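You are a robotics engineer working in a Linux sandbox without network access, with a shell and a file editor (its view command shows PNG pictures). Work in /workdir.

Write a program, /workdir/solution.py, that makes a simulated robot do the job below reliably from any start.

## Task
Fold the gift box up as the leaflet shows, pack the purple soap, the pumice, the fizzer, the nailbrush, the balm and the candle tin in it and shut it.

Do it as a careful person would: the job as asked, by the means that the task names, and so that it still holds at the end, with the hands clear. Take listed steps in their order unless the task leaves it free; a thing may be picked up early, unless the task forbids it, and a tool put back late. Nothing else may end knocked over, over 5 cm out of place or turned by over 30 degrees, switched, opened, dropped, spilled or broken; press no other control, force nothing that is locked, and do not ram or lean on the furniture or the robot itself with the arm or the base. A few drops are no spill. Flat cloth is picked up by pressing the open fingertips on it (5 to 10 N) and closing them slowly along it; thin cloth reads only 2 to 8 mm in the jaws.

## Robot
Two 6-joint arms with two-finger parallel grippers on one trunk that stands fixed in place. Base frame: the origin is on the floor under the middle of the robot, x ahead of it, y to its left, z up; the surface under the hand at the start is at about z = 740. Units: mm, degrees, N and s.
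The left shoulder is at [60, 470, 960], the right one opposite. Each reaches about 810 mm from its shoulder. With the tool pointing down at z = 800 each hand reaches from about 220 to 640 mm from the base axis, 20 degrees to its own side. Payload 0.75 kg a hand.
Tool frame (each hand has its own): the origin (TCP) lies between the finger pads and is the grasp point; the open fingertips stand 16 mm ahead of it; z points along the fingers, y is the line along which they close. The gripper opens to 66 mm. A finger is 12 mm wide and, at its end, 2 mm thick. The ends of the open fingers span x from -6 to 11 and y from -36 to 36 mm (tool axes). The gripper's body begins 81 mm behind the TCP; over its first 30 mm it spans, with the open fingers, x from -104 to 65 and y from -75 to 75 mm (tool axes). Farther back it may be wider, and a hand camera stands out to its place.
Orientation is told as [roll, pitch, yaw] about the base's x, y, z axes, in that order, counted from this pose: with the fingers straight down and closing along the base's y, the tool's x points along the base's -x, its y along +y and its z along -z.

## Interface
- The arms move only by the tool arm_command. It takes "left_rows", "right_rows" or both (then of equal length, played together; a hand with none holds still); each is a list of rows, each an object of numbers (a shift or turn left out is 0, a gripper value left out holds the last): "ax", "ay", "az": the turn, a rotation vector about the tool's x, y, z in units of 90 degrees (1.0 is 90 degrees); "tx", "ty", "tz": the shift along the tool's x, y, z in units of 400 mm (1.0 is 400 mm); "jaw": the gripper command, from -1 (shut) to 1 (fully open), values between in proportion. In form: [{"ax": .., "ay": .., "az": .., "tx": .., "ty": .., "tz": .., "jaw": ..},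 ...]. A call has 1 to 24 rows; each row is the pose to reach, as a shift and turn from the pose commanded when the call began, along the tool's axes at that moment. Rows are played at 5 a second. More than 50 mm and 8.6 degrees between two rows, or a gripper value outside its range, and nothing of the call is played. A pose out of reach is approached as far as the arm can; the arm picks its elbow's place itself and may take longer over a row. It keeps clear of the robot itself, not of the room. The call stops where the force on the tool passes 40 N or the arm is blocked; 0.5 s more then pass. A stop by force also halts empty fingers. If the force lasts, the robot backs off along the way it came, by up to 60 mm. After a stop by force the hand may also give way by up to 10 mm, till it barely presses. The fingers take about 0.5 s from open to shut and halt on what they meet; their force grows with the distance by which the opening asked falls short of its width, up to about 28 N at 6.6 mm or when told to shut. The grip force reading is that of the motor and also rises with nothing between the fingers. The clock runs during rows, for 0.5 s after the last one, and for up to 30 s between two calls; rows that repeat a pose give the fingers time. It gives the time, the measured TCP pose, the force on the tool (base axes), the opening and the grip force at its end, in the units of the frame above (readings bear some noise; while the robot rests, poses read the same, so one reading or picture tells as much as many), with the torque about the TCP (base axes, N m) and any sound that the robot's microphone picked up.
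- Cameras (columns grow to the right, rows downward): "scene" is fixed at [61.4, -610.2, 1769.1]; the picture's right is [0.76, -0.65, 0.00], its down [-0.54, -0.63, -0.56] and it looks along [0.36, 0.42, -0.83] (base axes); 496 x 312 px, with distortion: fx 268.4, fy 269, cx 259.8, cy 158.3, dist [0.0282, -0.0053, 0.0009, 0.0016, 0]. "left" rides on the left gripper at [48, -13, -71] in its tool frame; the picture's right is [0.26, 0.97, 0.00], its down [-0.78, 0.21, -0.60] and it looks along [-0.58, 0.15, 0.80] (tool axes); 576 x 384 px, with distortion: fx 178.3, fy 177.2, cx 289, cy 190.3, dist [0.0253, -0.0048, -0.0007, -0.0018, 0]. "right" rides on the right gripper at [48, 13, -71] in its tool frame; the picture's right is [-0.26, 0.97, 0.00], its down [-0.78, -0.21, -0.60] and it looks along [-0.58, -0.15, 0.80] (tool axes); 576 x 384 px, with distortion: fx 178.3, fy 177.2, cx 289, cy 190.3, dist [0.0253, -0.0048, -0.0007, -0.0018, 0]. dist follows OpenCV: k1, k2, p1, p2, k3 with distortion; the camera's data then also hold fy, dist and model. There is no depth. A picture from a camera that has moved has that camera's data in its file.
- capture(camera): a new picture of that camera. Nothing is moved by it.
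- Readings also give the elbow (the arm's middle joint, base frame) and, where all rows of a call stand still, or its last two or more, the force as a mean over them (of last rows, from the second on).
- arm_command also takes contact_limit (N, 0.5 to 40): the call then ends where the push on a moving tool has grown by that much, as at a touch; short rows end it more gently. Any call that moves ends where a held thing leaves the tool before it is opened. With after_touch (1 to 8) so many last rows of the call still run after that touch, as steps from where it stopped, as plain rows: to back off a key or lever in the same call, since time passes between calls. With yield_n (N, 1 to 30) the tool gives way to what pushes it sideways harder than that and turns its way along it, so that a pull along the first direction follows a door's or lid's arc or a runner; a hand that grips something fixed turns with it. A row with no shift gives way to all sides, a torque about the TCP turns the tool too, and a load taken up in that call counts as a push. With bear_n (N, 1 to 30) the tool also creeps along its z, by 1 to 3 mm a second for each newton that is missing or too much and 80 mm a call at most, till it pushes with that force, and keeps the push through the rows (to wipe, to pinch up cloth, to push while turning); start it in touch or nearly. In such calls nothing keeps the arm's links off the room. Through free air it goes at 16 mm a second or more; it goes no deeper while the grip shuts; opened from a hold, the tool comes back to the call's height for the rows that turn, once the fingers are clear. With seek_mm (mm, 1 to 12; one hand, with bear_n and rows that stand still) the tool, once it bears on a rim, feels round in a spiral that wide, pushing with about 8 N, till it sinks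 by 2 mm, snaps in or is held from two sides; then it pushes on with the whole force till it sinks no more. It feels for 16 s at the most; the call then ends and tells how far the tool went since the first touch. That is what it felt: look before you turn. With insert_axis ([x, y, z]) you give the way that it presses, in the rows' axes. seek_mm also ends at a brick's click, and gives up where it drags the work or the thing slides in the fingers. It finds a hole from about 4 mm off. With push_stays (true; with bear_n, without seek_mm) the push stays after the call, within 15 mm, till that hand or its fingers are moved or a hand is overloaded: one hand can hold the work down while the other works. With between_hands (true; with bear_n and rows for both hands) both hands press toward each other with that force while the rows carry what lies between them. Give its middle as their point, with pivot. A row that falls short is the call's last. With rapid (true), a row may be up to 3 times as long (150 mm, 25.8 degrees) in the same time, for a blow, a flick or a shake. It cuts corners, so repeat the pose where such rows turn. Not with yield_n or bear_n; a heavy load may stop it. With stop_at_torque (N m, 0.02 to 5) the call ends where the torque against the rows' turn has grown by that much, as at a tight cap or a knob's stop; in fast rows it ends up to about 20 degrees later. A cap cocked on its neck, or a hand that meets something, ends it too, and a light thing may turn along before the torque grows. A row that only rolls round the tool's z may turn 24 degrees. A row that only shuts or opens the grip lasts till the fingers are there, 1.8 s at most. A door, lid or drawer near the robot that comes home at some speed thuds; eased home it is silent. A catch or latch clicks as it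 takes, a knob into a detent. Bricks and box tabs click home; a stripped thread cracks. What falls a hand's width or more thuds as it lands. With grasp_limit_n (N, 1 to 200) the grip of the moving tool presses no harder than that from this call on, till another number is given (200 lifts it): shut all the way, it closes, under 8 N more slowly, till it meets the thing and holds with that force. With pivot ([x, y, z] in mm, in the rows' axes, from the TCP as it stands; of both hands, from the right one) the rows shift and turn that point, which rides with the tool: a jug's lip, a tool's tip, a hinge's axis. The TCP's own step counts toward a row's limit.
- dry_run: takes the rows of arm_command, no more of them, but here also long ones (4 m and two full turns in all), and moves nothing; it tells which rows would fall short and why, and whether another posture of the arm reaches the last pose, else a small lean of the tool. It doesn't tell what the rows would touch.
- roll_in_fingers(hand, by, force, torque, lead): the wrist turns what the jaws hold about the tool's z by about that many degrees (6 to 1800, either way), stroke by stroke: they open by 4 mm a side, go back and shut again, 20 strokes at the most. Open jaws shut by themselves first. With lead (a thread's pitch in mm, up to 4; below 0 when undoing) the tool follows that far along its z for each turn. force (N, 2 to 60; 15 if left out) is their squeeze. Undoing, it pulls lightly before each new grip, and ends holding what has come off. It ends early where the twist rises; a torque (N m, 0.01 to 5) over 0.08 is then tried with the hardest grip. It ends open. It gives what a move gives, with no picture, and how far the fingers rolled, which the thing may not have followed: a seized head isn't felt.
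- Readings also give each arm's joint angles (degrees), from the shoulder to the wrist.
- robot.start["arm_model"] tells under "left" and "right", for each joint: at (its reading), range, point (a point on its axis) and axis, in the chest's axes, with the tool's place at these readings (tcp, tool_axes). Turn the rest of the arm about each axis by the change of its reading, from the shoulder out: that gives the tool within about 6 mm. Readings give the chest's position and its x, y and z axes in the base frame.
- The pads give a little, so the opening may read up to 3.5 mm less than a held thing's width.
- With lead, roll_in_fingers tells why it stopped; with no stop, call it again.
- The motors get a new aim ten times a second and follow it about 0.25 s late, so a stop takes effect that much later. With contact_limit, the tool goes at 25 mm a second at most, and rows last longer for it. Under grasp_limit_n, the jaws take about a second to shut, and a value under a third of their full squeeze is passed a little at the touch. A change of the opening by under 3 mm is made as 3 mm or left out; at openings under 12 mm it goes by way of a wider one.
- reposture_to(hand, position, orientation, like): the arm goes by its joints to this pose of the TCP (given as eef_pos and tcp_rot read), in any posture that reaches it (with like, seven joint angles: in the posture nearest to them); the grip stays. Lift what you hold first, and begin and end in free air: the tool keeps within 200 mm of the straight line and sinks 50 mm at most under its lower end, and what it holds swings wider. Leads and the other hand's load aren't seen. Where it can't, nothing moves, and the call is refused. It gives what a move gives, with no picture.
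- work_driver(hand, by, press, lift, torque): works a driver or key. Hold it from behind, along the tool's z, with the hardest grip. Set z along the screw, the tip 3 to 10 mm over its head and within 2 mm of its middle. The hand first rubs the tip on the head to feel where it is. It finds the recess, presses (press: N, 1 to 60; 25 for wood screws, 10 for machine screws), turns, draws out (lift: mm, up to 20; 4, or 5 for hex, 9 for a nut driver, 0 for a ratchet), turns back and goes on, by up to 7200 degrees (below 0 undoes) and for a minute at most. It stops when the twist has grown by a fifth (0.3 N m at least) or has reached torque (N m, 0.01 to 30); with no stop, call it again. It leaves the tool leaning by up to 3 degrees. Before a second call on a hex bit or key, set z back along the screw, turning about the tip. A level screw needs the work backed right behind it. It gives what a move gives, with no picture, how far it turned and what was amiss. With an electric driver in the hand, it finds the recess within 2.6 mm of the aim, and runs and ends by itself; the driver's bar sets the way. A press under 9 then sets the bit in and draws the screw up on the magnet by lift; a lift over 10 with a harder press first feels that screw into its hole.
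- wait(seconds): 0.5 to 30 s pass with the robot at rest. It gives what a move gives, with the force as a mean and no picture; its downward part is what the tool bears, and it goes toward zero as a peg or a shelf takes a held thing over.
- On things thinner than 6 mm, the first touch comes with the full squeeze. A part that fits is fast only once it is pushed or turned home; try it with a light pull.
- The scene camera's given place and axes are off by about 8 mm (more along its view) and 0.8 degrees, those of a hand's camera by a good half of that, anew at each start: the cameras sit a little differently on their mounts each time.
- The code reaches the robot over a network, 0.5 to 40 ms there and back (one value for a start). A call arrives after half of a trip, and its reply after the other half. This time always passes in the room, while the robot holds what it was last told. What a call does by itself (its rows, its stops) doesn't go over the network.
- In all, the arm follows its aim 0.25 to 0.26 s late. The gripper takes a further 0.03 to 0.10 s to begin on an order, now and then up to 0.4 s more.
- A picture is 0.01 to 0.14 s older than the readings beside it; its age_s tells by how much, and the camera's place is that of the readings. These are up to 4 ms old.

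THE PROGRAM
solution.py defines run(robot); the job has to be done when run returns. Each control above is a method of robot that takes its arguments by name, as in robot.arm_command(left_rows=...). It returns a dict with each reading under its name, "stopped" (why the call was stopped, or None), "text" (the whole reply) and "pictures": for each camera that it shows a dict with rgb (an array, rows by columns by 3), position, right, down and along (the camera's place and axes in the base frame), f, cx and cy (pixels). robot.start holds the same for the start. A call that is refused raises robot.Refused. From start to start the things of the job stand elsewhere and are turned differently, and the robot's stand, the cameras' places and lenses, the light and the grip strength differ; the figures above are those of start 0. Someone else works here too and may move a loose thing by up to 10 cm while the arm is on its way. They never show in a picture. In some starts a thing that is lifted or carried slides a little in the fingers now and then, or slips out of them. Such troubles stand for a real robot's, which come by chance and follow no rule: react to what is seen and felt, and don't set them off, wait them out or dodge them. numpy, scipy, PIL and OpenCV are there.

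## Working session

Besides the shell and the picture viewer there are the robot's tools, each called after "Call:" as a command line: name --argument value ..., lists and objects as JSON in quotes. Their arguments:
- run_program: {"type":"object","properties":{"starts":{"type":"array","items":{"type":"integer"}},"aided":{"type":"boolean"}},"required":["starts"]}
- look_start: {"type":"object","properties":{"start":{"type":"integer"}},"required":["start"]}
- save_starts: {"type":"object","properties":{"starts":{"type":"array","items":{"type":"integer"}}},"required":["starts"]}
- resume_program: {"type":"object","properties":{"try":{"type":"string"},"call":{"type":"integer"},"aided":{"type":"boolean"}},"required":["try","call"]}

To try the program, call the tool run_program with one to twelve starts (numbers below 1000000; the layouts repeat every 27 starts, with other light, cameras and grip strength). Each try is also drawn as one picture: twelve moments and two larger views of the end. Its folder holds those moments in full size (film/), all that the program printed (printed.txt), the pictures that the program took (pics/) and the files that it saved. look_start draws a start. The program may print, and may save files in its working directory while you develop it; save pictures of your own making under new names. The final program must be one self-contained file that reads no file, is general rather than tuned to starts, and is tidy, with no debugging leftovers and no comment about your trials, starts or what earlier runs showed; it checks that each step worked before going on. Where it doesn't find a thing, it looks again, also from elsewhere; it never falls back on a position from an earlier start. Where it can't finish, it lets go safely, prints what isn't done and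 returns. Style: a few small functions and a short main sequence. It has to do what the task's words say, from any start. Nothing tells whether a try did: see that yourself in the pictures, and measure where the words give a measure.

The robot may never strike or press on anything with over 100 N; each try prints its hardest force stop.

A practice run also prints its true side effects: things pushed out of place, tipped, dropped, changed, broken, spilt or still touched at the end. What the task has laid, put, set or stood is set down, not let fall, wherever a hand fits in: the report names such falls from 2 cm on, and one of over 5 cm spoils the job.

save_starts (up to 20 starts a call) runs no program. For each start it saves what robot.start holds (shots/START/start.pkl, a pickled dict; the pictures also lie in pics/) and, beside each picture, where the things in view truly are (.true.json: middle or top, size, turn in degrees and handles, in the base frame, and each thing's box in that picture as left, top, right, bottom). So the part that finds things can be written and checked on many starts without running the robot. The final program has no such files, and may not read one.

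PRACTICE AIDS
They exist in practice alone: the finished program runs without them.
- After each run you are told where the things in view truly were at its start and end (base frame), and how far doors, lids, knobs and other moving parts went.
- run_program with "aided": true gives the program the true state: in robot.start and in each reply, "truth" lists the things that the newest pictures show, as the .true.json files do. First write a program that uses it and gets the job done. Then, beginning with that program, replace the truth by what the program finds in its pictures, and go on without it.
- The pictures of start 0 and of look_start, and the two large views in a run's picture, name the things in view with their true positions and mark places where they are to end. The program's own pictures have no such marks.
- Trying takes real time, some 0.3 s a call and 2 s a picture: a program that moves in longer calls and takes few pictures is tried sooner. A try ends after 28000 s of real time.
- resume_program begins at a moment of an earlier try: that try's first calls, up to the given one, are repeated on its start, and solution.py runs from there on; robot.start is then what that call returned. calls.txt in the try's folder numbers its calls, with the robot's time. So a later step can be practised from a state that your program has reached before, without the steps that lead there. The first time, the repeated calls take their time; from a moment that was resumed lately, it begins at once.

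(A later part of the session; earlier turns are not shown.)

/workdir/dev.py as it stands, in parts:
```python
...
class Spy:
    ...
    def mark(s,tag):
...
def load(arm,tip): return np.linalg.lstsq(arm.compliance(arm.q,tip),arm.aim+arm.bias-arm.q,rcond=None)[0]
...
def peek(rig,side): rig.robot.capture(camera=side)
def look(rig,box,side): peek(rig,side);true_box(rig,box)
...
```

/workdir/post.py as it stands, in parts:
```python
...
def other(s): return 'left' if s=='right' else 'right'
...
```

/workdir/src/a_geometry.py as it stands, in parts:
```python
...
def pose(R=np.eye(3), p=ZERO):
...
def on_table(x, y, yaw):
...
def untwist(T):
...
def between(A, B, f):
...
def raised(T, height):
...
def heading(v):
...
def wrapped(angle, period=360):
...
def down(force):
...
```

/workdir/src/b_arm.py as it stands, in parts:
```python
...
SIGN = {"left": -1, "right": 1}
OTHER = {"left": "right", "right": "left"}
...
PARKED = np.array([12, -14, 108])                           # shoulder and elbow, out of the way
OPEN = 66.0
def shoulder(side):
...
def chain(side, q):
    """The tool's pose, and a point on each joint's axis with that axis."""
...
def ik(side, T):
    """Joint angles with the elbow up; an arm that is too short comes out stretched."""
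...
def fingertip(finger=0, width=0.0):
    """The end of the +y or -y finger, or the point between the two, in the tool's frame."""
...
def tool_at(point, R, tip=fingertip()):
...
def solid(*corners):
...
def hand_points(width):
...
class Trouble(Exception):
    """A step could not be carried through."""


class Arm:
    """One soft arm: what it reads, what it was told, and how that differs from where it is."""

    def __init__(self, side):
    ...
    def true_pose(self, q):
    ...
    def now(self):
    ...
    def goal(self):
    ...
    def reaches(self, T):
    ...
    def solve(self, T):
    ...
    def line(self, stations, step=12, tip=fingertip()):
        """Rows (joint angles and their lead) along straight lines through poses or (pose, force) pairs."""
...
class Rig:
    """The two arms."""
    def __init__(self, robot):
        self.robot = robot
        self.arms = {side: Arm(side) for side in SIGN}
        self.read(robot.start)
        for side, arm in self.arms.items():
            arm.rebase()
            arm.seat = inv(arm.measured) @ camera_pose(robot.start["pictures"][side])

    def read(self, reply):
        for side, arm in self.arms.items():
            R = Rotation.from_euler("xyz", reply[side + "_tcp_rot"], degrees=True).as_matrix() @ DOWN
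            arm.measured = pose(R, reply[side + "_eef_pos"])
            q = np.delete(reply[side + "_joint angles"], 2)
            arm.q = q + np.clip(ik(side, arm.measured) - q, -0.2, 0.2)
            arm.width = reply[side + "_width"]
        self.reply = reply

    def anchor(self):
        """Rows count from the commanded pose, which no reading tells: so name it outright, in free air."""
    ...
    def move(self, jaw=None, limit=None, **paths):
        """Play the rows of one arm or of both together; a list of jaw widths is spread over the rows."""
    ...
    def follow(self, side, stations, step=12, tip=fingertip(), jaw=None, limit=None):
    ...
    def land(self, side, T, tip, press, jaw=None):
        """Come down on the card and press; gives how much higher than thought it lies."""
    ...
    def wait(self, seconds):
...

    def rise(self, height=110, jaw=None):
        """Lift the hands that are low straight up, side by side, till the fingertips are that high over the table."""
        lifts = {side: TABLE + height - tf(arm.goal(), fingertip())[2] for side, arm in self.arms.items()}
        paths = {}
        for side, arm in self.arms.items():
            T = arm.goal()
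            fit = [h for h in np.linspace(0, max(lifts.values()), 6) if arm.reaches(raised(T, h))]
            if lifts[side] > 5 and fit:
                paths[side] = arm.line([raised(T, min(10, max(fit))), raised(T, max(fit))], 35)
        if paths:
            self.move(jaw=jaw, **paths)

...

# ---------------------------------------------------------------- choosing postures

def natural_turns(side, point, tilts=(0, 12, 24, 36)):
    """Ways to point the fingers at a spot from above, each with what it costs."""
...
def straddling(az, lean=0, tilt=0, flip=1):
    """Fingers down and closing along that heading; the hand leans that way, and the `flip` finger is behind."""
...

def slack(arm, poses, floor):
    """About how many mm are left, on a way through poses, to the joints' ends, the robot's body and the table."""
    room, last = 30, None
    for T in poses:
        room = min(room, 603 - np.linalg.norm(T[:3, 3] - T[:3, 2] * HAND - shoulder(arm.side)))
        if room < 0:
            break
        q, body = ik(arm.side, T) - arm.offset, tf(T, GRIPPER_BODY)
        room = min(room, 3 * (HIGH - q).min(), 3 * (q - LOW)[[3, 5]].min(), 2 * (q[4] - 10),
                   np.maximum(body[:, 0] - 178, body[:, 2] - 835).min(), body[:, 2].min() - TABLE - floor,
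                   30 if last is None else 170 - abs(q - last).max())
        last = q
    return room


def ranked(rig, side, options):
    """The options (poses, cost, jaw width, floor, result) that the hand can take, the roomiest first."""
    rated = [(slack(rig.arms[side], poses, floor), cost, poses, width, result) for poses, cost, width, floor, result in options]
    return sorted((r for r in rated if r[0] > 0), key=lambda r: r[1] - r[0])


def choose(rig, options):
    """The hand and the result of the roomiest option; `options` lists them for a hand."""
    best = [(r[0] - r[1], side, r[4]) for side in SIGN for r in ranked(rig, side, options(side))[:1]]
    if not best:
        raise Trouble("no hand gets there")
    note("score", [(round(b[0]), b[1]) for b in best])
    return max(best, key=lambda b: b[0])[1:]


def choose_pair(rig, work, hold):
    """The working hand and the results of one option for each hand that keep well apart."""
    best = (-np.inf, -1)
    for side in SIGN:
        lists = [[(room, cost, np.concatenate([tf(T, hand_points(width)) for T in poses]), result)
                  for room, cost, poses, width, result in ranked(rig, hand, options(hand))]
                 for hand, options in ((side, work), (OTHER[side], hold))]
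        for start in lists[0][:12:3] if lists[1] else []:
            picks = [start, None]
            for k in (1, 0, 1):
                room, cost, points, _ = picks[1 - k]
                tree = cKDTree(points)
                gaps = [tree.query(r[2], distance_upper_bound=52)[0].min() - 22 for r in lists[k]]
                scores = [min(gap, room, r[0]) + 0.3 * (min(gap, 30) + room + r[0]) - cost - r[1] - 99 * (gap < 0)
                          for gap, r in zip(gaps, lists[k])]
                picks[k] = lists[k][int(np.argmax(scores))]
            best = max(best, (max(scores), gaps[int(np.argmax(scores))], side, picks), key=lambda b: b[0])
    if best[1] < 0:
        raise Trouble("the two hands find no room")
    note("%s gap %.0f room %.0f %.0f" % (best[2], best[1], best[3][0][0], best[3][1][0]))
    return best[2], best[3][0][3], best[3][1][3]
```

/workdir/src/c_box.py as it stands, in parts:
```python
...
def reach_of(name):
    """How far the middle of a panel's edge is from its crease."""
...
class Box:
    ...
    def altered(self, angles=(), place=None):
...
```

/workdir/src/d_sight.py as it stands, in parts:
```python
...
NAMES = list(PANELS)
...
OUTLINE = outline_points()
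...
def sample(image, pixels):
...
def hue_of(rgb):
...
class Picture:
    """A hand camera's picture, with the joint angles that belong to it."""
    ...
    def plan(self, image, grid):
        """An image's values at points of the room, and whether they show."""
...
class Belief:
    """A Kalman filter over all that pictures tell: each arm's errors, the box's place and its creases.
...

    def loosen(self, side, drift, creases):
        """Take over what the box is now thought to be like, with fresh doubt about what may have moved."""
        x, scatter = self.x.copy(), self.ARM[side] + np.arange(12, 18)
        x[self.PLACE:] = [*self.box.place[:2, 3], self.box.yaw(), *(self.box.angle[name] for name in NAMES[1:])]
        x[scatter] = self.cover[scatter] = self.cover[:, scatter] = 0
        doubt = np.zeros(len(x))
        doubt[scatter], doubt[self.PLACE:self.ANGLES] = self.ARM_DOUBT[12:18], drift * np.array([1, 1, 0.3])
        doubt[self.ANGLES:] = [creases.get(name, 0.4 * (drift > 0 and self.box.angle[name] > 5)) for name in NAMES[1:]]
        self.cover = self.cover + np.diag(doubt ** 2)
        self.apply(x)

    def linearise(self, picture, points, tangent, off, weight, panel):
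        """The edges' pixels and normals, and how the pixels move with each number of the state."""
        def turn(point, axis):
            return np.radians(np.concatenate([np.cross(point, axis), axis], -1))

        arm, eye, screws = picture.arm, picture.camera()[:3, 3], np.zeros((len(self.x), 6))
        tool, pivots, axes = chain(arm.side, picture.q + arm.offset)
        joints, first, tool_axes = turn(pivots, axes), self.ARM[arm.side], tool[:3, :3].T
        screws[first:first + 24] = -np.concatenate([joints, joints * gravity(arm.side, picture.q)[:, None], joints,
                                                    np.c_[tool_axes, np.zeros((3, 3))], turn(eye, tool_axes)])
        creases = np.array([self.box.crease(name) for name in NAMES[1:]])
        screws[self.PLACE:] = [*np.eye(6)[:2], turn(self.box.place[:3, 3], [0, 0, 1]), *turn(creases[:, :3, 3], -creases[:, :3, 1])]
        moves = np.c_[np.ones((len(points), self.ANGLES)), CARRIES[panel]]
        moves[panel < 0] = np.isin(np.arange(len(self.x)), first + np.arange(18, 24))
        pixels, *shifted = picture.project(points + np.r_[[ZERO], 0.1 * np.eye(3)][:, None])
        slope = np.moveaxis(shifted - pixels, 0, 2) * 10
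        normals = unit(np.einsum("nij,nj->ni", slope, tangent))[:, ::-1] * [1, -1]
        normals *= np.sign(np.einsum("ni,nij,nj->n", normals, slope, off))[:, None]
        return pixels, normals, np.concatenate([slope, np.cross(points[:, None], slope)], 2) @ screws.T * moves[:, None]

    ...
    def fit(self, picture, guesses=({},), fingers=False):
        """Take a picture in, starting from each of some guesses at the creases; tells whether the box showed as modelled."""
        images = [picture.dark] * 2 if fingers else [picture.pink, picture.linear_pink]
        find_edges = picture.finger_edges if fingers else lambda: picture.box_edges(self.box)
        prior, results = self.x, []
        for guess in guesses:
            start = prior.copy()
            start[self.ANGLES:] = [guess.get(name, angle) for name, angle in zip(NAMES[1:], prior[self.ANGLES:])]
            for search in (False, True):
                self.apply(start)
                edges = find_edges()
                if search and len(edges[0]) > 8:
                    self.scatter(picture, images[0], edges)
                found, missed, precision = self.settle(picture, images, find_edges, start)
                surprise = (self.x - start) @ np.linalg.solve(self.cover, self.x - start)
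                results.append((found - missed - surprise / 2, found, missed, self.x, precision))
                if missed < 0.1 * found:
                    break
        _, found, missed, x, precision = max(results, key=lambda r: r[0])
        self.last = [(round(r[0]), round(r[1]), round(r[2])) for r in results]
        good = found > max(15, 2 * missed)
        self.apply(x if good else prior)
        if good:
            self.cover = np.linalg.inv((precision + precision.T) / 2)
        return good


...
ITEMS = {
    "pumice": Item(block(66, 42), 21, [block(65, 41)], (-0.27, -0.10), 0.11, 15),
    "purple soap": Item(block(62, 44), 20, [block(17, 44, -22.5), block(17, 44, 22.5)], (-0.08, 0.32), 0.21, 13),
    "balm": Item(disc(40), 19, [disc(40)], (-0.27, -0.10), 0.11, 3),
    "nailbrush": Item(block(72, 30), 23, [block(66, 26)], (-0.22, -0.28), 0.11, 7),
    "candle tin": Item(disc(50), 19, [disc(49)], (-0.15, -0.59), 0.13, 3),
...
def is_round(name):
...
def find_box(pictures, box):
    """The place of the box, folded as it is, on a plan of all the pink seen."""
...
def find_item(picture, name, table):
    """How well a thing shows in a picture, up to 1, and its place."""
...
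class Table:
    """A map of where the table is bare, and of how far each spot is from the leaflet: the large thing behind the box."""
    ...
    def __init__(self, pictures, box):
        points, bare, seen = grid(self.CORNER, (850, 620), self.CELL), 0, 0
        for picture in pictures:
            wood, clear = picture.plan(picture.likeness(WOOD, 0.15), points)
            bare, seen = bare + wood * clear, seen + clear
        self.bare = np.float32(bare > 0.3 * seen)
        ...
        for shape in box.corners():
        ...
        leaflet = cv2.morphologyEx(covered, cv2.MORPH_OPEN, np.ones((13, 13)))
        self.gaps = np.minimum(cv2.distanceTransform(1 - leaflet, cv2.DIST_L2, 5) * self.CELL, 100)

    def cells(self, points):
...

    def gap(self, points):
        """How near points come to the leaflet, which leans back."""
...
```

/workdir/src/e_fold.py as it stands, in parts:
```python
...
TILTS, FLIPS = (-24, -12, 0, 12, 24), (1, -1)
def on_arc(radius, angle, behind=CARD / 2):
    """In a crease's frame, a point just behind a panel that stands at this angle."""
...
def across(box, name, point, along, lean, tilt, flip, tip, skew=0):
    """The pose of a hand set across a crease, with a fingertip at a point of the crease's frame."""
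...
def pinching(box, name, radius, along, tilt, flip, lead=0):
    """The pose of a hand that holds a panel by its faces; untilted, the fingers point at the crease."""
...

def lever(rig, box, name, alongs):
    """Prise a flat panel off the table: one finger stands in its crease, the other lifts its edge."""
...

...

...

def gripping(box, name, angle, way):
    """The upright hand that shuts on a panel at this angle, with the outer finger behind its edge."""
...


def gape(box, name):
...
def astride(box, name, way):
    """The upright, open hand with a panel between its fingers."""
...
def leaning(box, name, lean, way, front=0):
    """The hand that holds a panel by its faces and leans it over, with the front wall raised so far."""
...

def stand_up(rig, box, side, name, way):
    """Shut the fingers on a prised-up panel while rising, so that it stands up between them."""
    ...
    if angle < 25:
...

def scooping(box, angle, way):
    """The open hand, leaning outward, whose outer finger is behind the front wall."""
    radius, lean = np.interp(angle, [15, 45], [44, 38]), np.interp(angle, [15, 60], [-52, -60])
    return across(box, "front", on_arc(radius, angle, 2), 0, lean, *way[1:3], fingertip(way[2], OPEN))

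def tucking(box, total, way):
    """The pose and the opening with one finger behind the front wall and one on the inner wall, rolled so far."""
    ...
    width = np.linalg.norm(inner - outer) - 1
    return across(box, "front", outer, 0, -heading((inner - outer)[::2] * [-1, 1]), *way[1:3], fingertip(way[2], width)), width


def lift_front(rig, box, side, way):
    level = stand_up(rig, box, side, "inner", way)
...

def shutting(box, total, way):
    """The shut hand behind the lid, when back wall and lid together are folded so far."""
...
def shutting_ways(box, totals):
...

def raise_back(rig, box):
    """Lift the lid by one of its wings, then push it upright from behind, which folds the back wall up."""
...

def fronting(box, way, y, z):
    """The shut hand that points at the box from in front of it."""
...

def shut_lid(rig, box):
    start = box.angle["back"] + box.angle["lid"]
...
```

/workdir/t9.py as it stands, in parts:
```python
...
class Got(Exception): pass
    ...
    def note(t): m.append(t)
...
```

```bash
cd /workdir; python3 - <<'E'
s=open('src/b_arm.py').read()
s=s.replace('''    """A step could not be carried through."""
''','''    """A step could not be carried through."""


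class NoRoom(Trouble):
    """No hand can do a step where its object now lies."""
''')
s=s.replace("""        self.arms = {side: Arm(side) for side in SIGN}
        self.read(robot.start)""","""        self.arms = {side: Arm(side) for side in SIGN}
        self.table, self.ceiling, self.clicks = None, 110, 0
        self.read(robot.start)""")
s=s.replace("""        self.reply = reply
""","""        self.clicks += sum(heard.count("click") for heard in re.findall("heard:.*", reply.get("text", "")))
        self.reply = reply
""")
a=s.index("    def rise(self");b=s.index("# ---------------------------------------------------------------- choosing")
s=s[:a]+'''    def rise(self, jaw=None):
        """Lift the hands that are low straight up, side by side, till the fingertips are over the box."""
        lifts = {side: TABLE + self.ceiling - tf(arm.goal(), fingertip())[2] for side, arm in self.arms.items()}
        paths = {}
        for side, arm in self.arms.items():
            T = arm.goal()
            fit = [h for h in np.linspace(0, max(lifts.values()), 6) if arm.reaches(raised(T, h))]
            if lifts[side] > 5 and fit:
                paths[side] = arm.line([raised(T, min(10, max(fit))), raised(T, max(fit))], 35)
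        if paths:
            self.move(jaw=jaw, **paths)

    def free(self):
        """After a mishap: ease the grip, and back each low hand out, the way it points or else upward or homeward."""
        for side, arm in self.arms.items():
            T = arm.goal()
            ways = [T @ pose(p=(0, 0, -60)), raised(T, 60), pose(p=(-20, -50 * SIGN[side], 30)) @ T]
            for way in ways if T[2, 3] < TABLE + self.ceiling + 30 else []:
                try:
                    self.follow(side, [arm.goal()] * 3, jaw=[min(OPEN, arm.width + 14)])
                    self.follow(side, [way], 15)
                    break
                except Trouble as trouble:
                    note("free", side, trouble)
            arm.load = arm.load[:0]

    def is_clear(self, paths):
        """Whether two hands can follow these rows without coming lower or nearer to anything than they must."""
        swept = []
        for side, rows in paths.items():
            arm = self.arms[side]
            points = np.array([tf(arm.true_pose(row[:6]), hand_points(OPEN)[::2]) for row in [arm.aim, *rows]])
            room = np.minimum(points[..., 2].min(1) - TABLE - self.ceiling, self.gap(points).min(1) - 40)
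            if room.min() < min(0, room[0], room[-1]) - 6:
                return False
            swept.append(points.reshape(-1, 3))
        return np.isinf(cKDTree(swept[0]).query(swept[1], distance_upper_bound=60)[0]).all()

    def gap(self, points):
        return self.table.gap(points) if self.table else np.full(points.shape[:-1], 100)

    def travel(self, jaw=None, **goals):
        """Bring hands to poses in free air, if need be by way of their own sides; a hand with no goal is parked."""
        self.rise()
        self.anchor()
        ends = {side: arm.solve(goals[side]) if side in goals else np.r_[PARKED, arm.aim[3:]] for side, arm in self.arms.items()}
        if not self.is_clear({side: arm.swing([ends[side]]) for side, arm in self.arms.items()}):
            self.move(**{side: arm.swing([np.r_[PARKED, arm.aim[3:]], np.r_[PARKED, ends[side][3:]]])
                         for side, arm in self.arms.items()})
        self.move(jaw=jaw, limit=200, **{side: arm.swing([ends[side]]) for side, arm in self.arms.items()})


'''+s[b:]
s=s.replace('''def slack(arm, poses, floor):
    """About how many mm are left, on a way through poses, to the joints' ends, the robot's body and the table."""
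    room, last = 30, None''','''def slack(rig, side, poses, floor):
    """About how many mm are left, on a way through poses, to the joints' ends, the robot's body, the leaflet and a floor."""
    arm, room, last = rig.arms[side], 30, None''')
s=s.replace("""body[:, 2].min() - TABLE - floor,
                   30 if last""","""body[:, 2].min() - TABLE - floor,
                   rig.gap(body).min() - 10, 30 if last""")
s=s.replace("slack(rig.arms[side], poses, floor)","slack(rig, side, poses, floor)").replace("if r[0] > 0), key","if r[0] > 3), key")
s=s.replace('raise Trouble("no hand gets there")','raise NoRoom("no hand gets there")').replace('raise Trouble("the two hands find no room")','raise NoRoom("the two hands find no room")')
s=s.replace("shoulder(arm.side)))\n        if room","shoulder(side)))\n        if room").replace("ik(arm.side, T) - arm.offset, tf","ik(side, T) - arm.offset, tf")
open('src/b_arm.py','w').write(s)

s=open('src/d_sight.py').read()
a=s.index("    def loosen(self");b=s.index("    def linearise")
s=s[:a]+'''    def loosen(self, drift, creases):
        """Take over what the box is now thought to be like, with fresh doubt about its place and about these creases."""
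        self.x[self.PLACE:] = [*self.box.place[:2, 3], self.box.yaw(), *(self.box.angle[name] for name in NAMES[1:])]
        angles = [creases.get(name, 0.4 * (self.box.angle[name] > 5)) for name in NAMES[1:]]
        self.cover = self.cover + np.diag(np.r_[np.zeros(self.PLACE), drift, drift, 0.3 * drift, angles] ** 2)

    def renew_scatter(self, side):
        scatter = self.ARM[side] + np.arange(12, 18)
        self.x[scatter] = self.cover[scatter] = self.cover[:, scatter] = 0
        self.cover[scatter, scatter] = self.ARM_DOUBT[12:18] ** 2

    def is_sure(self, creases):
        doubt = np.sqrt(np.diag(self.cover))
        return doubt[self.PLACE:self.ANGLES].max() < 5 and all(doubt[self.ANGLES + NAMES.index(name) - 1] < 2 for name in creases)

'''+s[b:]
s=s.replace("""        prior, results = self.x, []
""","""        self.renew_scatter(picture.arm.side)
        prior, results = self.x, []
""")
s=s.replace("""        good = found > max(15, 2 * missed)
""","""        good, self.baffled = found > max(15, 2 * missed), missed > max(30, found)
""")
open('src/d_sight.py','w').write(s)
E
cat > src/e_look.py <<'E'

# ---------------------------------------------------------------- looking

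# A view: the spot looked at (its y toward the hand's own side), the hand's tilt, swing and roll, and its distance.
WIDE_VIEWS = [((260, 400), 0, 0, 0, 230), ((450, 420), 0, 0, -5, 230), ((620, 300), 25, 0, 10, 245), ((400, 250), 0, 0, 55, 230)]
LOW_VIEWS = [((300, 130), 0, 0, -35, 150), ((400, 70), 25, -20, 60, 230), ((420, 170), 25, 50, 10, 170), ((400, 170), 10, 0, 130, 170)]


def viewing(side, spot, tilt, swing, roll, distance):
    s = -SIGN[side]
    point = np.array([spot[0], spot[1] * s, TABLE])
    R = rz(heading(point - shoulder(side)) + swing * s) @ ry(-tilt) @ DOWN @ rz(roll * s)
    return pose(R, point - distance * R[:, 2])


class Job:
    """The robot, and all that it knows of the box and the things."""

    def __init__(self, robot):
        self.rig, self.box = Rig(robot), Box(on_table(0, 0, 0))
        self.belief = Belief(self.rig, self.box)
        self.items, self.creases, self.guesses, self.wary = {}, [], [{}], True

    def pictures(self, views):
        """Take both hands from view to view, for as long as pictures are wanted."""
        for view in views:
            self.rig.travel(jaw=dict.fromkeys(SIGN, OPEN), **{side: viewing(side, *view) for side in SIGN})
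            self.rig.wait(0.5)
            for side in SIGN:
                yield Picture(self.rig, side)

    def box_views(self):
        low = LOW_VIEWS if self.rig.ceiling < 130 else []
        return low[:1] + WIDE_VIEWS[::-3] + low[1:]

    def survey(self):
        """Learn how the cameras sit from the hands' own fingers; then find the box, the leaflet and the things."""
        for picture in self.pictures(WIDE_VIEWS[1::-1]):
            self.belief.fit(picture, fingers=True)
        pictures = list(self.pictures(WIDE_VIEWS + LOW_VIEWS))
        if not self.locate_box(pictures[::-1]):
            raise Trouble("the box is not to be seen")
        card = tf(self.box.place, solid(-75, 75, -180, 340, CARD, CARD))
        for arm in self.rig.arms.values():
            plans = [picture.plan(picture.rgb, card) for picture in pictures if picture.arm is arm]
            arm.card_hue = np.median(np.concatenate([hue_of(rgb[clear > 0.9]) for rgb, clear in plans]), 0)
        self.rig.table = Table(pictures, self.box)
        for name in ITEMS:
            self.spot(name, pictures)

    def locate_box(self, pictures):
        self.box.place = find_box(pictures, self.box)
        self.belief.loosen(25, {})
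        return sum(self.belief.fit(picture, self.guesses) for picture in pictures) > 1

    def expect(self, creases, *outcomes):
        """Note which creases the next moves work on, and how they may come out besides as they are."""
        self.creases, self.guesses = creases, [{}] + [dict(zip(creases, angles)) for angles in outcomes]

    def check(self, side):
        """Look once more from close by; a box that is not where it was calls for a new plan."""
        self.belief.loosen(4, dict.fromkeys(self.creases[:1], 2))
        self.belief.fit(Picture(self.rig, side))
        if self.belief.baffled and self.wary:
            self.wary = False
            raise Trouble("the box does not lie as it did")

    def review(self):
        """Look at the box after work on it until all is sure: from where the hands are, then from elsewhere."""
        self.rig.rise()
        self.belief.loosen(14, {**{name: 2 for name in NAMES if self.box.angle[name] > 5}, **dict.fromkeys(self.creases, 9)})
        near = [side for side, arm in self.rig.arms.items() if abs(arm.aim[:3] - PARKED).max() > 1]
        pictures, seen = [], False
        for picture in itertools.chain((Picture(self.rig, side) for side in near), self.pictures(self.box_views())):
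            pictures.append(picture)
            seen |= self.belief.fit(picture, self.guesses)
            if seen and self.belief.is_sure(self.creases[:1]):
                break
        if not (seen or self.locate_box(pictures[::-1])):
            raise Trouble("the box is not to be seen")
        self.rig.ceiling = max(110, max(corners[:, 2].max() for corners in self.box.corners()) - TABLE + 40)
        self.expect([])

    def spot(self, name, pictures):
        """Note where a thing shows best in these pictures; tells whether it shows."""
        others = [place[:2, 3] for other, place in self.items.items() if other != name]
        for score, place in sorted((find_item(picture, name, self.rig.table) for picture in pictures), key=lambda s: -s[0]):
            note("spot", name, score, place)
            if score > 0.55 and all(np.linalg.norm(place[:2, 3] - other) > 20 for other in others):
                self.items[name] = place
                return True
        return False

    def seek(self, name):
        """Look for a thing from one view after the other."""
        self.items.pop(name, None)
        if not any(self.spot(name, [picture]) for picture in self.pictures(WIDE_VIEWS + self.box_views()[:1])):
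            raise Trouble("the %s is not to be seen" % name)
E
git mv 2>/dev/null; mv src/e_fold.py src/f_fold.py; python3 - <<'E'
s=open('/workdir/src/f_fold.py').read()
head=s[:s.index("def lever(")]
open('/workdir/src/f_fold.py','w').write(head+'''def awkward(way):
    return 0.08 * abs(way[0]) + 0.4 * abs(way[1])


def alongs(name):
    """Where along its crease a panel may be taken."""
    return (-30, 0, 30) if name.startswith("side") else (0,)


def hover(job, side, T, jaw):
    """Bring one hand over its work, with the other out of the way, and look."""
    job.rig.travel(jaw={side: jaw}, **{side: raised(T, 110)})
    job.rig.follow(side, [raised(T, 50)], 25)
    job.check(side)


def lever(job, *names):
    """Prise a flat panel, the handiest of these, off the table: one finger stands in its crease, the other lifts its edge."""
    rig, box, trim = job.rig, job.box, 0

    def grip(name, lean, way):
        return across(box, name, (-6, 0, 0), way[0], lean + trim, *way[1:], fingertip(-way[2], reach_of(name) + 6))

    side, (name, way) = choose(rig, lambda side: [
        ([grip(name, lean, way) for lean in (-3, 24, 48)], awkward(way), OPEN, -10, (name, way))
        for name in names for way in itertools.product(alongs(name), TILTS, FLIPS)])
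    arm, width = rig.arms[side], reach_of(name)
    tip = fingertip(-way[2], width + 6)
    job.expect([name], [20])
    hover(job, side, grip(name, 0, way), OPEN)
    for _ in range(5):
        level = rig.land(side, grip(name, -3.5, way), tip, 19, min(OPEN, width + 14))
        outward, before, lean = box.crease(name)[:3, 0], arm.now(), 0
        rig.follow(side, [(raised(grip(name, a, way), level), down(19)) for a in np.linspace(-3, -1, 5)], 12, tip, width - 14, 13)
        while lean < 48 and arm.width > width - 8:
            rig.follow(side, [(raised(grip(name, a, way), level), down(19) - 5 * outward) for a in lean + np.linspace(0, 12, 8)], 12, tip)
            lean += 12
        drift = (tf(arm.now(), fingertip()) - tf(before, fingertip())) @ outward
        note("lever", name, side, way, "level %.1f lean %d w %.1f drift %.1f trim %.1f" % (level, lean, arm.width, drift, trim))
        rig.follow(side, [raised(grip(name, lean - 8, way), level + 3), raised(grip(name, 0, way), 50)], 12, tip, OPEN, 200)
        if lean > 24:
            return
        trim += 1.5 * np.sign(drift) * (lean <= 12)
        job.check(side)


def fold_ways(box, name, places):
    """Ways to take a prised-up panel: where along it, the hand's tilt, which finger is behind, how deep."""
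    depth = np.clip(reach_of(name) * np.sin(np.radians(box.angle[name])), 0, 22)
    return list(itertools.product(places, TILTS, FLIPS, [depth]))


'''+s[s.index("def gripping("):s.index("def stand_up(")]+'''def stand_up(job, side, name, way):
    """Shut the fingers on a prised-up panel while rising, so that it stands up between them."""
    rig, box = job.rig, job.box
    angle, tip, level = box.angle[name], fingertip(-way[2], OPEN), 0
    if angle < 25:
        level = rig.land(side, astride(box, name, way), tip, 0)
    else:
        rig.follow(side, [astride(box, name, way)])
    angles = np.degrees(np.arctan2(1, np.linspace(1 / np.tan(np.radians(angle)), 0, int(abs(90 - angle) / 8) + 3)))
    path = [raised(gripping(box, name, a, way), level + lift) for a, lift in zip(angles, np.linspace(1, 10, len(angles)))]
    rig.follow(side, path[:1] * 2 + path, tip=tip, jaw=[0], limit=22)
    rig.follow(side, path[-1:] * 2 + [raised(path[-1], -6)], limit=200)
    note("stand", name, side, way, "level %.1f w %.1f" % (level, rig.arms[side].width))
    return level


def fold(job, name):
    """Take a prised-up panel by its faces and lean it over, so that it springs back to nearly upright."""
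    rig, box = job.rig, job.box
    side, way = choose(rig, lambda side: [([astride(box, name, way), leaning(box, name, 52, way)], awkward(way), OPEN, -20, way)
                                          for way in fold_ways(box, name, alongs(name))])
    job.expect([name], [48], [77])
    hover(job, side, astride(box, name, way), gape(box, name))
    level = stand_up(job, side, name, way)
    rig.follow(side, [raised(leaning(box, name, a, way), level + 4 - a / 13) for a in np.linspace(0, 52, 6)])
    rig.wait(2)
    rig.follow(side, [raised(leaning(box, name, a, way), level) for a in np.linspace(52, -5, 6)])
    rig.follow(side, [leaning(box, name, -5, way)] * 3 + [raised(leaning(box, name, -5, way), 55)], 25, jaw=[30])


def ironing(box, name, angle, way):
    """The shut, leaning hand that rests on a panel's edge with the back of a finger."""
    return across(box, name, on_arc(reach_of(name), angle), way[0], 48, *way[1:3], np.array([3.4, -8 * way[2], 2]))


def iron(job, name, end, press):
    """Press a standing panel far over by its edge: the push is nearly straight down, so the box stays put."""
    rig, box, start = job.rig, job.box, job.box.angle[name]
    side, way = choose(rig, lambda side: [([ironing(box, name, a, way) for a in (start, end)], awkward(way), 0, -10, way)
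                                          for way in itertools.product(alongs(name), TILTS, FLIPS)])
    job.expect([name], [90], [115])
    rig.travel(jaw={side: 0}, **{side: raised(ironing(box, name, start, way), 60)})
    inward, tip = -box.crease(name)[:3, 0], np.array([3.4, -8 * way[2], 2])
    rig.follow(side, [raised(ironing(box, name, start, way), 6), (ironing(box, name, start, way), down(5) + inward)] + [
        (ironing(box, name, a, way), down(np.interp(a, [105, 135], [17, press])) + inward * np.interp(a, [100, 130], [5, 0]))
        for a in np.linspace(start, end, 14)], 12, tip)
    rig.wait(3)
    note("ironed", name, side, way, tf(inv(box.crease(name)) @ rig.arms[side].now(), tip))
    rig.follow(side, [ironing(box, name, a, way) for a in np.linspace(end, 90, 5)] + [raised(ironing(box, name, 90, way), 30)])


def carry(job, target):
    """Move the box along the table by a side wall, toward a place."""
    rig, box = job.rig, job.box

    def grips(name, way, share):
        return [leaning(box.altered(place=between(box.place, target, f)), name, 0, way) for f in np.linspace(0, share, 5)]

    side, (name, way, share) = choose(rig, lambda side: [
        ([astride(box, name, way)] + grips(name, way, share)[::2], awkward(way) + 90 * (1 - share), 40, 50, (name, way, share))
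        for name in ("side+", "side-") if box.angle[name] > 9 for way in fold_ways(box, name, alongs(name)) for share in (1, 0.5)])
    job.expect([name], [max(48, box.angle[name])])
    hover(job, side, astride(box, name, way), gape(box, name))
    level = stand_up(job, side, name, way)
    path = [raised(T, level) for T in grips(name, way, share)]
    rig.follow(side, [raised(T, 2) for T in path] + path[-1:])
    box.place = between(box.place, target, share)
    rig.follow(side, path[-1:] * 3, jaw=[gape(box, name)])
    rig.follow(side, [raised(path[-1], 50)], 25)


def take_places(job, options, spots, jaw, floor, press):
    """One hand comes to press the card down at one of the spots, the other over the start of its work."""
    rig, box = job.rig, job.box

    def holds(hand):
        return [([tool_at(box.point(*spot, CARD), R)], cost, 0, floor, (spot, R))
                for spot in spots for R, cost in natural_turns(hand, box.point(*spot, 0))]

    side, (start, way), (spot, R) = choose_pair(rig, options, holds)
    holder, hold = OTHER[side], tool_at(box.point(*spot, CARD / 2), R)
    lift = TABLE + 120 - min(tf(T, fingertip())[2] for T in (start, hold))
    rig.travel(jaw={side: jaw, holder: 0}, **{side: raised(start, lift), holder: raised(hold, lift)})
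    job.check(holder)
    rig.move(**{side: rig.arms[side].line([raised(start, 50)], 25), holder: rig.arms[holder].line([raised(hold, 50)], 25)})
    rig.land(holder, tool_at(box.point(*spot, CARD / 2), R), fingertip(), press)
    job.check(side)
    return side, way


def let_go(job, holder):
    job.rig.follow(holder, [job.rig.arms[holder].goal()])
    job.rig.rise()


def fold_ear(job, name):
    """Pinch an ear from above and twist it round while the other hand keeps the blank from turning."""
    rig, box, end = job.rig, job.box, 152
    wall, up = PANELS[name][0], np.sign(box.crease(name)[2, 1])

    def grip(angle, flip, stand=87):
        return pinching(box.altered({name: angle, wall: stand}), name, 44, 6 * up, 90 * up, flip, 3 * (angle > box.angle[name]))

    def options(hand):
        paths = {flip: [grip(a, flip) for a in np.linspace(box.angle[name], end, 6)] for flip in FLIPS}
        return [(poses, 0, 10, 60, (poses[0], flip)) for flip, poses in paths.items()]

    job.expect([name], [45], [90])
    side, flip = take_places(job, options, [(0, -117 if name.startswith("back") else 120)], 36, 60, 12)
    start = box.angle[name]
    rig.follow(side, [grip(start, flip, box.angle[wall])])
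    rig.follow(side, [grip(start, flip, box.angle[wall])], jaw=0)
    rig.follow(side, [grip(a, flip) for a in np.linspace(start, end, 12)])
    rig.wait(4)
    note("ear", name, side, flip, "w %.1f" % rig.arms[side].width)
    rig.follow(side, [grip(a, flip) for a in np.linspace(end, 88, 6)])
    rig.follow(side, [grip(88, flip)], jaw=24)
    let_go(job, OTHER[side])


'''+s[s.index("def scooping("):s.index("def lift_front(")].replace("2), 0, lean","2), way[0], lean").replace('outer, 0, -heading','outer, way[0], -heading')+'''def rim_pressing(box, way, shift=0):
    """The shut hand that stands on the rim near one end, leaning off that end, with its tips' edges across the rim."""
    end, tilt, swing, flip = way
    return tool_at(box.point(55 * end, -85 + shift, 56), rz(box.yaw() + swing) @ ry(tilt * end) @ DOWN @ rz(90 * flip))


def lift_front(job, side, way):
    """Bend the inner wall and lift the front wall by it, till that stays up far enough for a finger to get behind."""
    rig, box = job.rig, job.box
    level = stand_up(job, side, "inner", way)
    rig.follow(side, [(raised(leaning(box, "inner", a, way), level), down(4)) for a in np.linspace(0, 34, 4)])
    rig.wait(3)
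    rig.follow(side, [raised(leaning(box, "inner", 34 - a / 9, way, a), level) for a in np.linspace(0, 62, 8)], 6)
    rig.wait(2)
    peek(job, side, "lifted")
    rig.follow(side, [raised(leaning(box, "inner", 5, way, 30), level)])
    rig.follow(side, [raised(leaning(box, "inner", 5, way, 30), level)] * 3, jaw=[OPEN])
    peek(job, side, "let go")
    return level


def tuck_front(job, side, way, level):
    """Push the front wall upright with one finger, roll the inner wall down with the other, and squeeze the two."""
    rig, box = job.rig, job.box
    crease = box.crease("front")[:3, :3]
    rig.follow(side, [(raised(scooping(box, a, way), level), crease @ on_arc(0, a, -4.5 * (a > 20))) for a in np.linspace(12, 88, 12)], 8)
    peek(job, side, "scooped")
    rig.follow(side, [(raised(tucking(box, 140, way)[0], level), crease @ [-3, 0, -2])] * 4, jaw=[OPEN, tucking(box, 140, way)[1]])
    for totals in np.split(np.linspace(144, 270, 20), 5):
        poses, widths = zip(*[tucking(box, t, way) for t in totals])
        force = crease @ [-np.interp(totals[-1], [190, 270], [2, 6]), 0, -3]
        rig.follow(side, [(raised(T, level), force) for T in poses], 5, jaw=[rig.arms[side].jaw, *widths])
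        peek(job, side, "tuck %.0f" % totals[-1])
    rig.follow(side, [(raised(poses[-1], level), force)] * 6, jaw=[0])
    peek(job, side, "squeezed")


def lock_front(job, side, way):
    """While one hand eases its squeeze of the double wall, the other presses the rim flat, so that the tabs click in."""
    rig, box, presser = job.rig, job.box, OTHER[side]
    stay, hold, aside = (rig.arms[side].goal(), down(6)), rig.arms[presser].goal(), box.place[:3, 1]
    box.angle.update(front=90, rim=60, inner=120)
    rig.follow(side, [stay] * 2)
    rig.follow(presser, [hold, raised(hold, 25), pose(p=70 * aside) @ raised(hold, 100)], 25)
    outside = pose(p=190 * aside) @ raised(rim_pressing(box, way), 60)
    rig.move(**{presser: rig.arms[presser].swing([rig.arms[presser].solve(outside)])})
    for back in (90, 0):
        rig.follow(presser, [pose(p=back * aside) @ raised(rim_pressing(box, way), 25)], 25)
        job.belief.loosen(6, {})
        job.belief.fit(Picture(rig, presser))
    for shift in (0, 5, -5):
        T = rim_pressing(box, way, shift)
        rig.follow(presser, [raised(T, 12), raised(T, 5), (T, down(6)), (T, down(22)), (T, down(22))])
        peek(job, presser, "on rim")
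        for limit in (14, 8, 4):
            rig.follow(side, [stay] * 4, limit=limit)
        rig.follow(side, [stay] * 4, jaw=[13])
        peek(job, presser, "eased")
        if rig.clicks >= 2:
            break
        rig.follow(side, [stay] * 4, jaw=[0], limit=200)
        rig.follow(presser, [raised(T, 12)])
    rig.follow(side, [stay[0]] * 3, jaw=[30])
    rig.follow(presser, [raised(T, 20), pose(p=90 * aside) @ raised(T, 40)], 20)


def roll_front(job):
    """Raise the front wall, roll the inner wall down over the ears and lock it."""
    rig, box = job.rig, job.box
    options = [([leaning(box, "inner", 34, way), leaning(box, "inner", 27, way, 62), scooping(box, 25, way), tucking(box, 268, way)[0]],
                0.2 * abs(way[1]), 30, 10, (astride(box, "inner", way), way)) for way in fold_ways(box, "inner", (-28, 28))]
    presses = [([rim_pressing(box, way)], 0.2 * abs(way[2]) + 0.2 * way[1], 0, 20, way)
               for way in itertools.product(FLIPS, (26, 38), (-20, 0, 20), FLIPS)]
    side, (_, way), press = choose_pair(
        rig, lambda hand: [(poses[-1:], cost - room, 10, 10, result) for room, cost, poses, _, result in ranked(rig, hand, options)],
        lambda hand: presses)
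    note("roll", side, way, press)
    job.expect(["front", "rim", "inner"], [0, 0, 50], [35, 5, 70], [60, 30, 90], [89, 48, 112], [90, 90, 90])
    take_places(job, lambda hand: [o for o in options if hand == side and o[4][1] == way], [(0, 35), (0, 55)], OPEN, 50, 20)
    tuck_front(job, side, way, lift_front(job, side, way))
    lock_front(job, side, press)


'''+s[s.index("def shutting("):s.index("def raise_back(")]+'''def behind(box, T):
    return pose(p=45 * box.place[:3, 1]) @ T


def raise_back(job):
    """Lift the lid by one of its wings, then push it upright from behind, which folds the back wall up."""
    rig, box = job.rig, job.box

    def grip(angle, way):
        name, tilt, flip = way
        back = np.sign(box.crease(name)[:3, 1] @ box.place[:3, 1])
        return pinching(box.altered({"back": angle, "lid": 0}), name, 24, -28 * back, tilt * back, flip)

    start = box.angle["back"]
    job.expect(["back"], [17], [40])
    side, way = take_places(job, lambda hand: [
        ([grip(a, way) for a in (start, 30, 60)], 0, 30, 10, (grip(start, way), way))
        for way in itertools.product(("wing+", "wing-"), (20, 32, 44), FLIPS)], [(0, -10), (-30, -10), (30, -10)], 30, 62, 16)
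    arm = rig.arms[side]
    rig.follow(side, [grip(start, way)])
    rig.follow(side, [grip(start, way)], jaw=0)
    rig.follow(side, [grip(a, way) for a in np.linspace(start, 60, 8)], 15)
    rig.wait(2)
    rig.follow(side, [grip(a, way) for a in np.linspace(60, 32, 4)], 15)
    rig.follow(side, [grip(32, way)] * 2 + [grip(32, way) @ pose(p=(0, 0, -110))], 25, jaw=[30])
    job.belief.loosen(3, {"back": 8, "lid": 1})
    job.belief.fit(Picture(rig, side), [{"back": a} for a in (0, 17, 30)])
    start = box.angle["back"]
    if start < 10:
        raise Trouble("the lid did not stay up")
    _, way = choose(rig, lambda hand: shutting_ways(box, (start, 60, 94)) if hand == side else [])
    rig.move(jaw={side: 0}, **{side: arm.swing([arm.solve(raised(behind(box, shutting(box, start, way)), 130))])})
    rig.follow(side, [behind(box, shutting(box, start, way))], 30)
    rig.follow(side, [shutting(box, a, way) for a in np.linspace(start, 94, 8)], 15)
    rig.wait(3)
    rig.follow(side, [shutting(box, a, way) for a in np.linspace(94, 38, 5)] + [behind(box, shutting(box, 38, way))], 20)
    let_go(job, OTHER[side])


'''+s[s.index("def fronting("):s.index("def shut_lid(")]+'''def shut_lid(job):
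    """One hand pushes the lid over from behind; the other steadies the box, then bends the flap in behind the front wall."""
    rig, box = job.rig, job.box
    start = box.angle["back"] + box.angle["lid"]
    side, way, guide = choose_pair(
        rig, lambda hand: shutting_ways(box, (start, 90, 135, 168)),
        lambda hand: [([fronting(box, way, -84, 55), fronting(box, way, -72, 64)], awkward(way), 0, 15, way)
                      for way in itertools.product([0], TILTS, FLIPS)])
    helper, arm = OTHER[side], rig.arms[side]
    job.expect(["lid", "back"], [10, 50], [45, 55], [72, 85], [90, 90])
    rig.travel(jaw={side: 0, helper: 0}, **{side: behind(box, shutting(box, start, way)), helper: fronting(box, guide, -150, 120)})
    job.check(helper)
    rig.follow(helper, [fronting(box, guide, -84, 80), fronting(box, guide, -84, 63), (fronting(box, guide, -84, 55), down(12))])
    rig.follow(side, [shutting(box, a, way) for a in np.linspace(start, 140, 10)], 18)
    peek(job, helper, "140")
    rig.follow(helper, [fronting(box, guide, -84, 58), fronting(box, guide, -108, 80)])
    rig.follow(side, [shutting(box, a, way) for a in (150, 161)])
    peek(job, helper, "161")
    rig.follow(helper, [fronting(box, guide, -66, 82)], 6)
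    peek(job, helper, "flap in")
    rig.move(**{side: arm.line([shutting(box, 173, way)], 4), helper: rig.arms[helper].line([fronting(box, guide, -66, 65)], 2)})
    peek(job, helper, "173")
    note("lid short by %.1f" % (arm.now() - arm.goal())[2, 3])
    rig.follow(helper, [fronting(box, guide, -125, 75)])
    if (arm.now() - arm.goal())[2, 3] < 8:
        rig.follow(side, [shutting(box, 177, way)], 4)
    if (arm.now() - arm.goal())[2, 3] < 8:
        rig.follow(side, [(shutting(box, 180, way), down(10))], 4)
        rig.wait(2)
        peek(job, helper, "pressed")
        note("lid short by %.1f" % (arm.now() - arm.goal())[2, 3])
    rig.follow(side, [shutting(box, a, way) for a in (172, 160, 140)], 12)
    rig.follow(helper, [fronting(box, guide, -170, 120)], 25)
''')
E
cat > src/g_pack.py <<'E'

# ---------------------------------------------------------------- moving the things

# In the box: a thing's place across it, and the heading along which the fingers hold it there.
# The first three share one half of the box, the last three the other.
SLOTS = {"pumice": (43, 0), "purple soap": (-7, 0), "balm": (-52, 90), "nailbrush": (3, 0), "candle tin": (-43, 90), "fizzer": (46, 90)}
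FINGER_HEIGHT = 6


def width_of(name):
    return np.ptp(ITEMS[name].outline[:, 1])


def outline_in_box(job, name):
    return tf(inv(job.box.place) @ job.items[name], ITEMS[name].outline)


def is_packed(job, name):
    """Whether a thing lies in the box and leaves room for the wings and the flap."""
    return name in job.items and (abs(outline_in_box(job, name)[:, :2] - [0, 4]) < [80, 83]).all()


def gripping_item(place, way, floor=0):
    """The hand astride a thing, turned, tilted and leaning so, with its lowest fingertip on the floor."""
    turn, tilt, lean = way
    height = floor + OPEN / 2 * np.sin(np.radians(abs(lean))) + 5 * np.sin(np.radians(abs(tilt)))
    return tool_at(place[:3, 3] + [0, 0, height], straddling(heading(place[:3, 0]) + turn, lean, tilt))


def item_ways(name, tilts=(0,), leans=(0,), skews=(0,)):
    turns = [(turn, 0) for turn in range(0, 360, 30)] if is_round(name) else [(90 * flip + s, s) for flip in FLIPS for s in skews]
    return [((turn, tilt, lean), 0.4 * abs(tilt) + 1.5 * abs(lean) + abs(skew)) for turn, skew in turns for tilt in tilts for lean in leans]


def take(job, side, name, way, floor=0):
    """Come over a thing, look at it again, grip it and lift it; gives the height of the fingertips over its foot."""
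    rig, arm, before = job.rig, job.rig.arms[side], job.items[name]
    rig.travel(jaw={side: min(OPEN, width_of(name) + (12 if floor else 24))}, **{side: raised(gripping_item(before, way), 110)})
    if not job.spot(name, [Picture(rig, side)]) or np.linalg.norm((job.items[name] - before)[:2, 3]) > 25:
        raise Trouble("the %s does not lie where it did" % name)
    turn = wrapped(heading(job.items[name][:3, 0]) - heading(before[:3, 0]), 180) * (not is_round(name))
    grip = gripping_item(on_table(*job.items[name][:2, 3], heading(before[:3, 0]) + turn), way, floor)
    rig.follow(side, [raised(grip, 40), raised(grip, 30)], 30)
    rig.follow(side, [raised(grip, 10)])
    if (arm.now() - arm.goal())[2, 3] > 5:
        raise Trouble("a finger came down on the %s" % name)
    level = rig.land(side, grip, fingertip(), 0)
    rig.follow(side, [raised(grip, level + FINGER_HEIGHT)] * 2)
    rig.follow(side, [raised(grip, level + FINGER_HEIGHT)] * 4, jaw=[0], limit=22)
    note("take", name, side, way, "level %.1f w %.1f" % (level, arm.width))
    rig.follow(side, [raised(grip, 45)], 15)
    if not holds(arm, name):
        raise Trouble("the %s is not in the hand" % name)
    outline = tf(job.items[name], ITEMS[name].outline)
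    arm.load = tf(inv(raised(grip, FINGER_HEIGHT)), np.r_[outline, outline + [0, 0, ITEMS[name].height]])


def holds(arm, name):
    return -7 < arm.width - width_of(name) < 6


def set_down(job, side, name, grip, place):
    """Lower the thing till it rests, let go, rise and look at it."""
    rig, arm = job.rig, job.rig.arms[side]
    if not holds(arm, name):
        raise Trouble("the %s has left the hand" % name)
    for height in (32, 14 + FINGER_HEIGHT, FINGER_HEIGHT + 4, FINGER_HEIGHT - 4):
        rig.follow(side, [raised(grip, height)], 20 if height > 30 else 6)
        if (arm.now() - arm.goal())[2, 3] > 4:
            break
    note("set", name, side, height, "short %.1f w %.1f" % ((arm.now() - arm.goal())[2, 3], arm.width))
    rest = raised(arm.goal(), max(0, (arm.now() - arm.goal())[2, 3] - 1))
    rig.follow(side, [rest] * 4, jaw=[min(OPEN, arm.width + 9)])
    arm.load, job.items[name] = arm.load[:0], place
    rig.follow(side, [raised(rest, 25)], 8)
    rig.follow(side, [raised(grip, 105)], 30)


def blank_track(job):
    """Points of the flat blank wherever it may yet be taken."""
    places = [between(job.box.place, home(job.box, "sides"), f) for f in np.linspace(0, 1, 6)] + [home(job.box, key) for key in HOMES]
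    return cKDTree(np.concatenate([tf(place, OUTLINE[1][::3]) for place in places])[:, :2])


def is_handy(job, point):
    """Whether a thing there is out of the blank's way and can be taken from straight above."""
    reach = min(np.linalg.norm((point - shoulder(side))[:2]) for side in SIGN)
    return (point[0] > 265 and reach < 565 and job.rig.gap(point[None])[0] > 95
            and (job.box.angle["front"] > 45 or blank_track(job).query(point[:2])[0] > 80))


def park(job, name):
    """Put a thing down on bare table toward the end where it lies, as far from the others as can be."""
    rig, place = job.rig, job.items[name]
    others = cKDTree([p[:3, 3] for other, p in job.items.items() if other != name])
    row = [np.array([x, y * np.sign(place[1, 3]), TABLE]) for x in range(280, 621, 20) for y in (490, 510)]
    spots = [(min(others.query(p)[0], 130) - 0.02 * np.linalg.norm(p - place[:3, 3]), p) for p in row
             if is_handy(job, p) and others.query(p)[0] > 75 and rig.table.is_bare(p + [0, 40 * np.sign(p[1]), 0])]
    spots = sorted(spots, key=lambda s: -s[0])[:8:2]

    def moved(side, spot):
        turn = heading(spot - shoulder(side)) - heading(place[:3, 3] - shoulder(side))
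        return on_table(*spot[:2], heading(place[:3, 0]) + turn)

    ways = item_ways(name, range(-40, 41, 10), (-9, 0, 9), (-28, -14, 0, 14, 28))
    side, (way, target) = choose(rig, lambda side: [
        ([raised(gripping_item(p, way), h) for p in (place, moved(side, spot)) for h in (0, 110)],
         cost - 0.5 * merit, OPEN, 24, (way, moved(side, spot))) for merit, spot in spots for way, cost in ways])
    take(job, side, name, way)
    rig.follow(side, [raised(gripping_item(target, way), 45)], 25)
    set_down(job, side, name, gripping_item(target, way), target)


def slot(job, name):
    """A thing's place in the box; those on the lid's side of the table go to the back."""
    if not job.halves:
        first, second = np.split(np.array([outline_in_box(job, other)[:, 1].mean() for other in SLOTS]), 2)
        job.halves = dict(zip(SLOTS, np.repeat([44, -35] if first.sum() > second.sum() else [-35, 44], 3)))
    return job.box.place @ pose(rz(SLOTS[name][1] + 90), (SLOTS[name][0], job.halves[name], 0))


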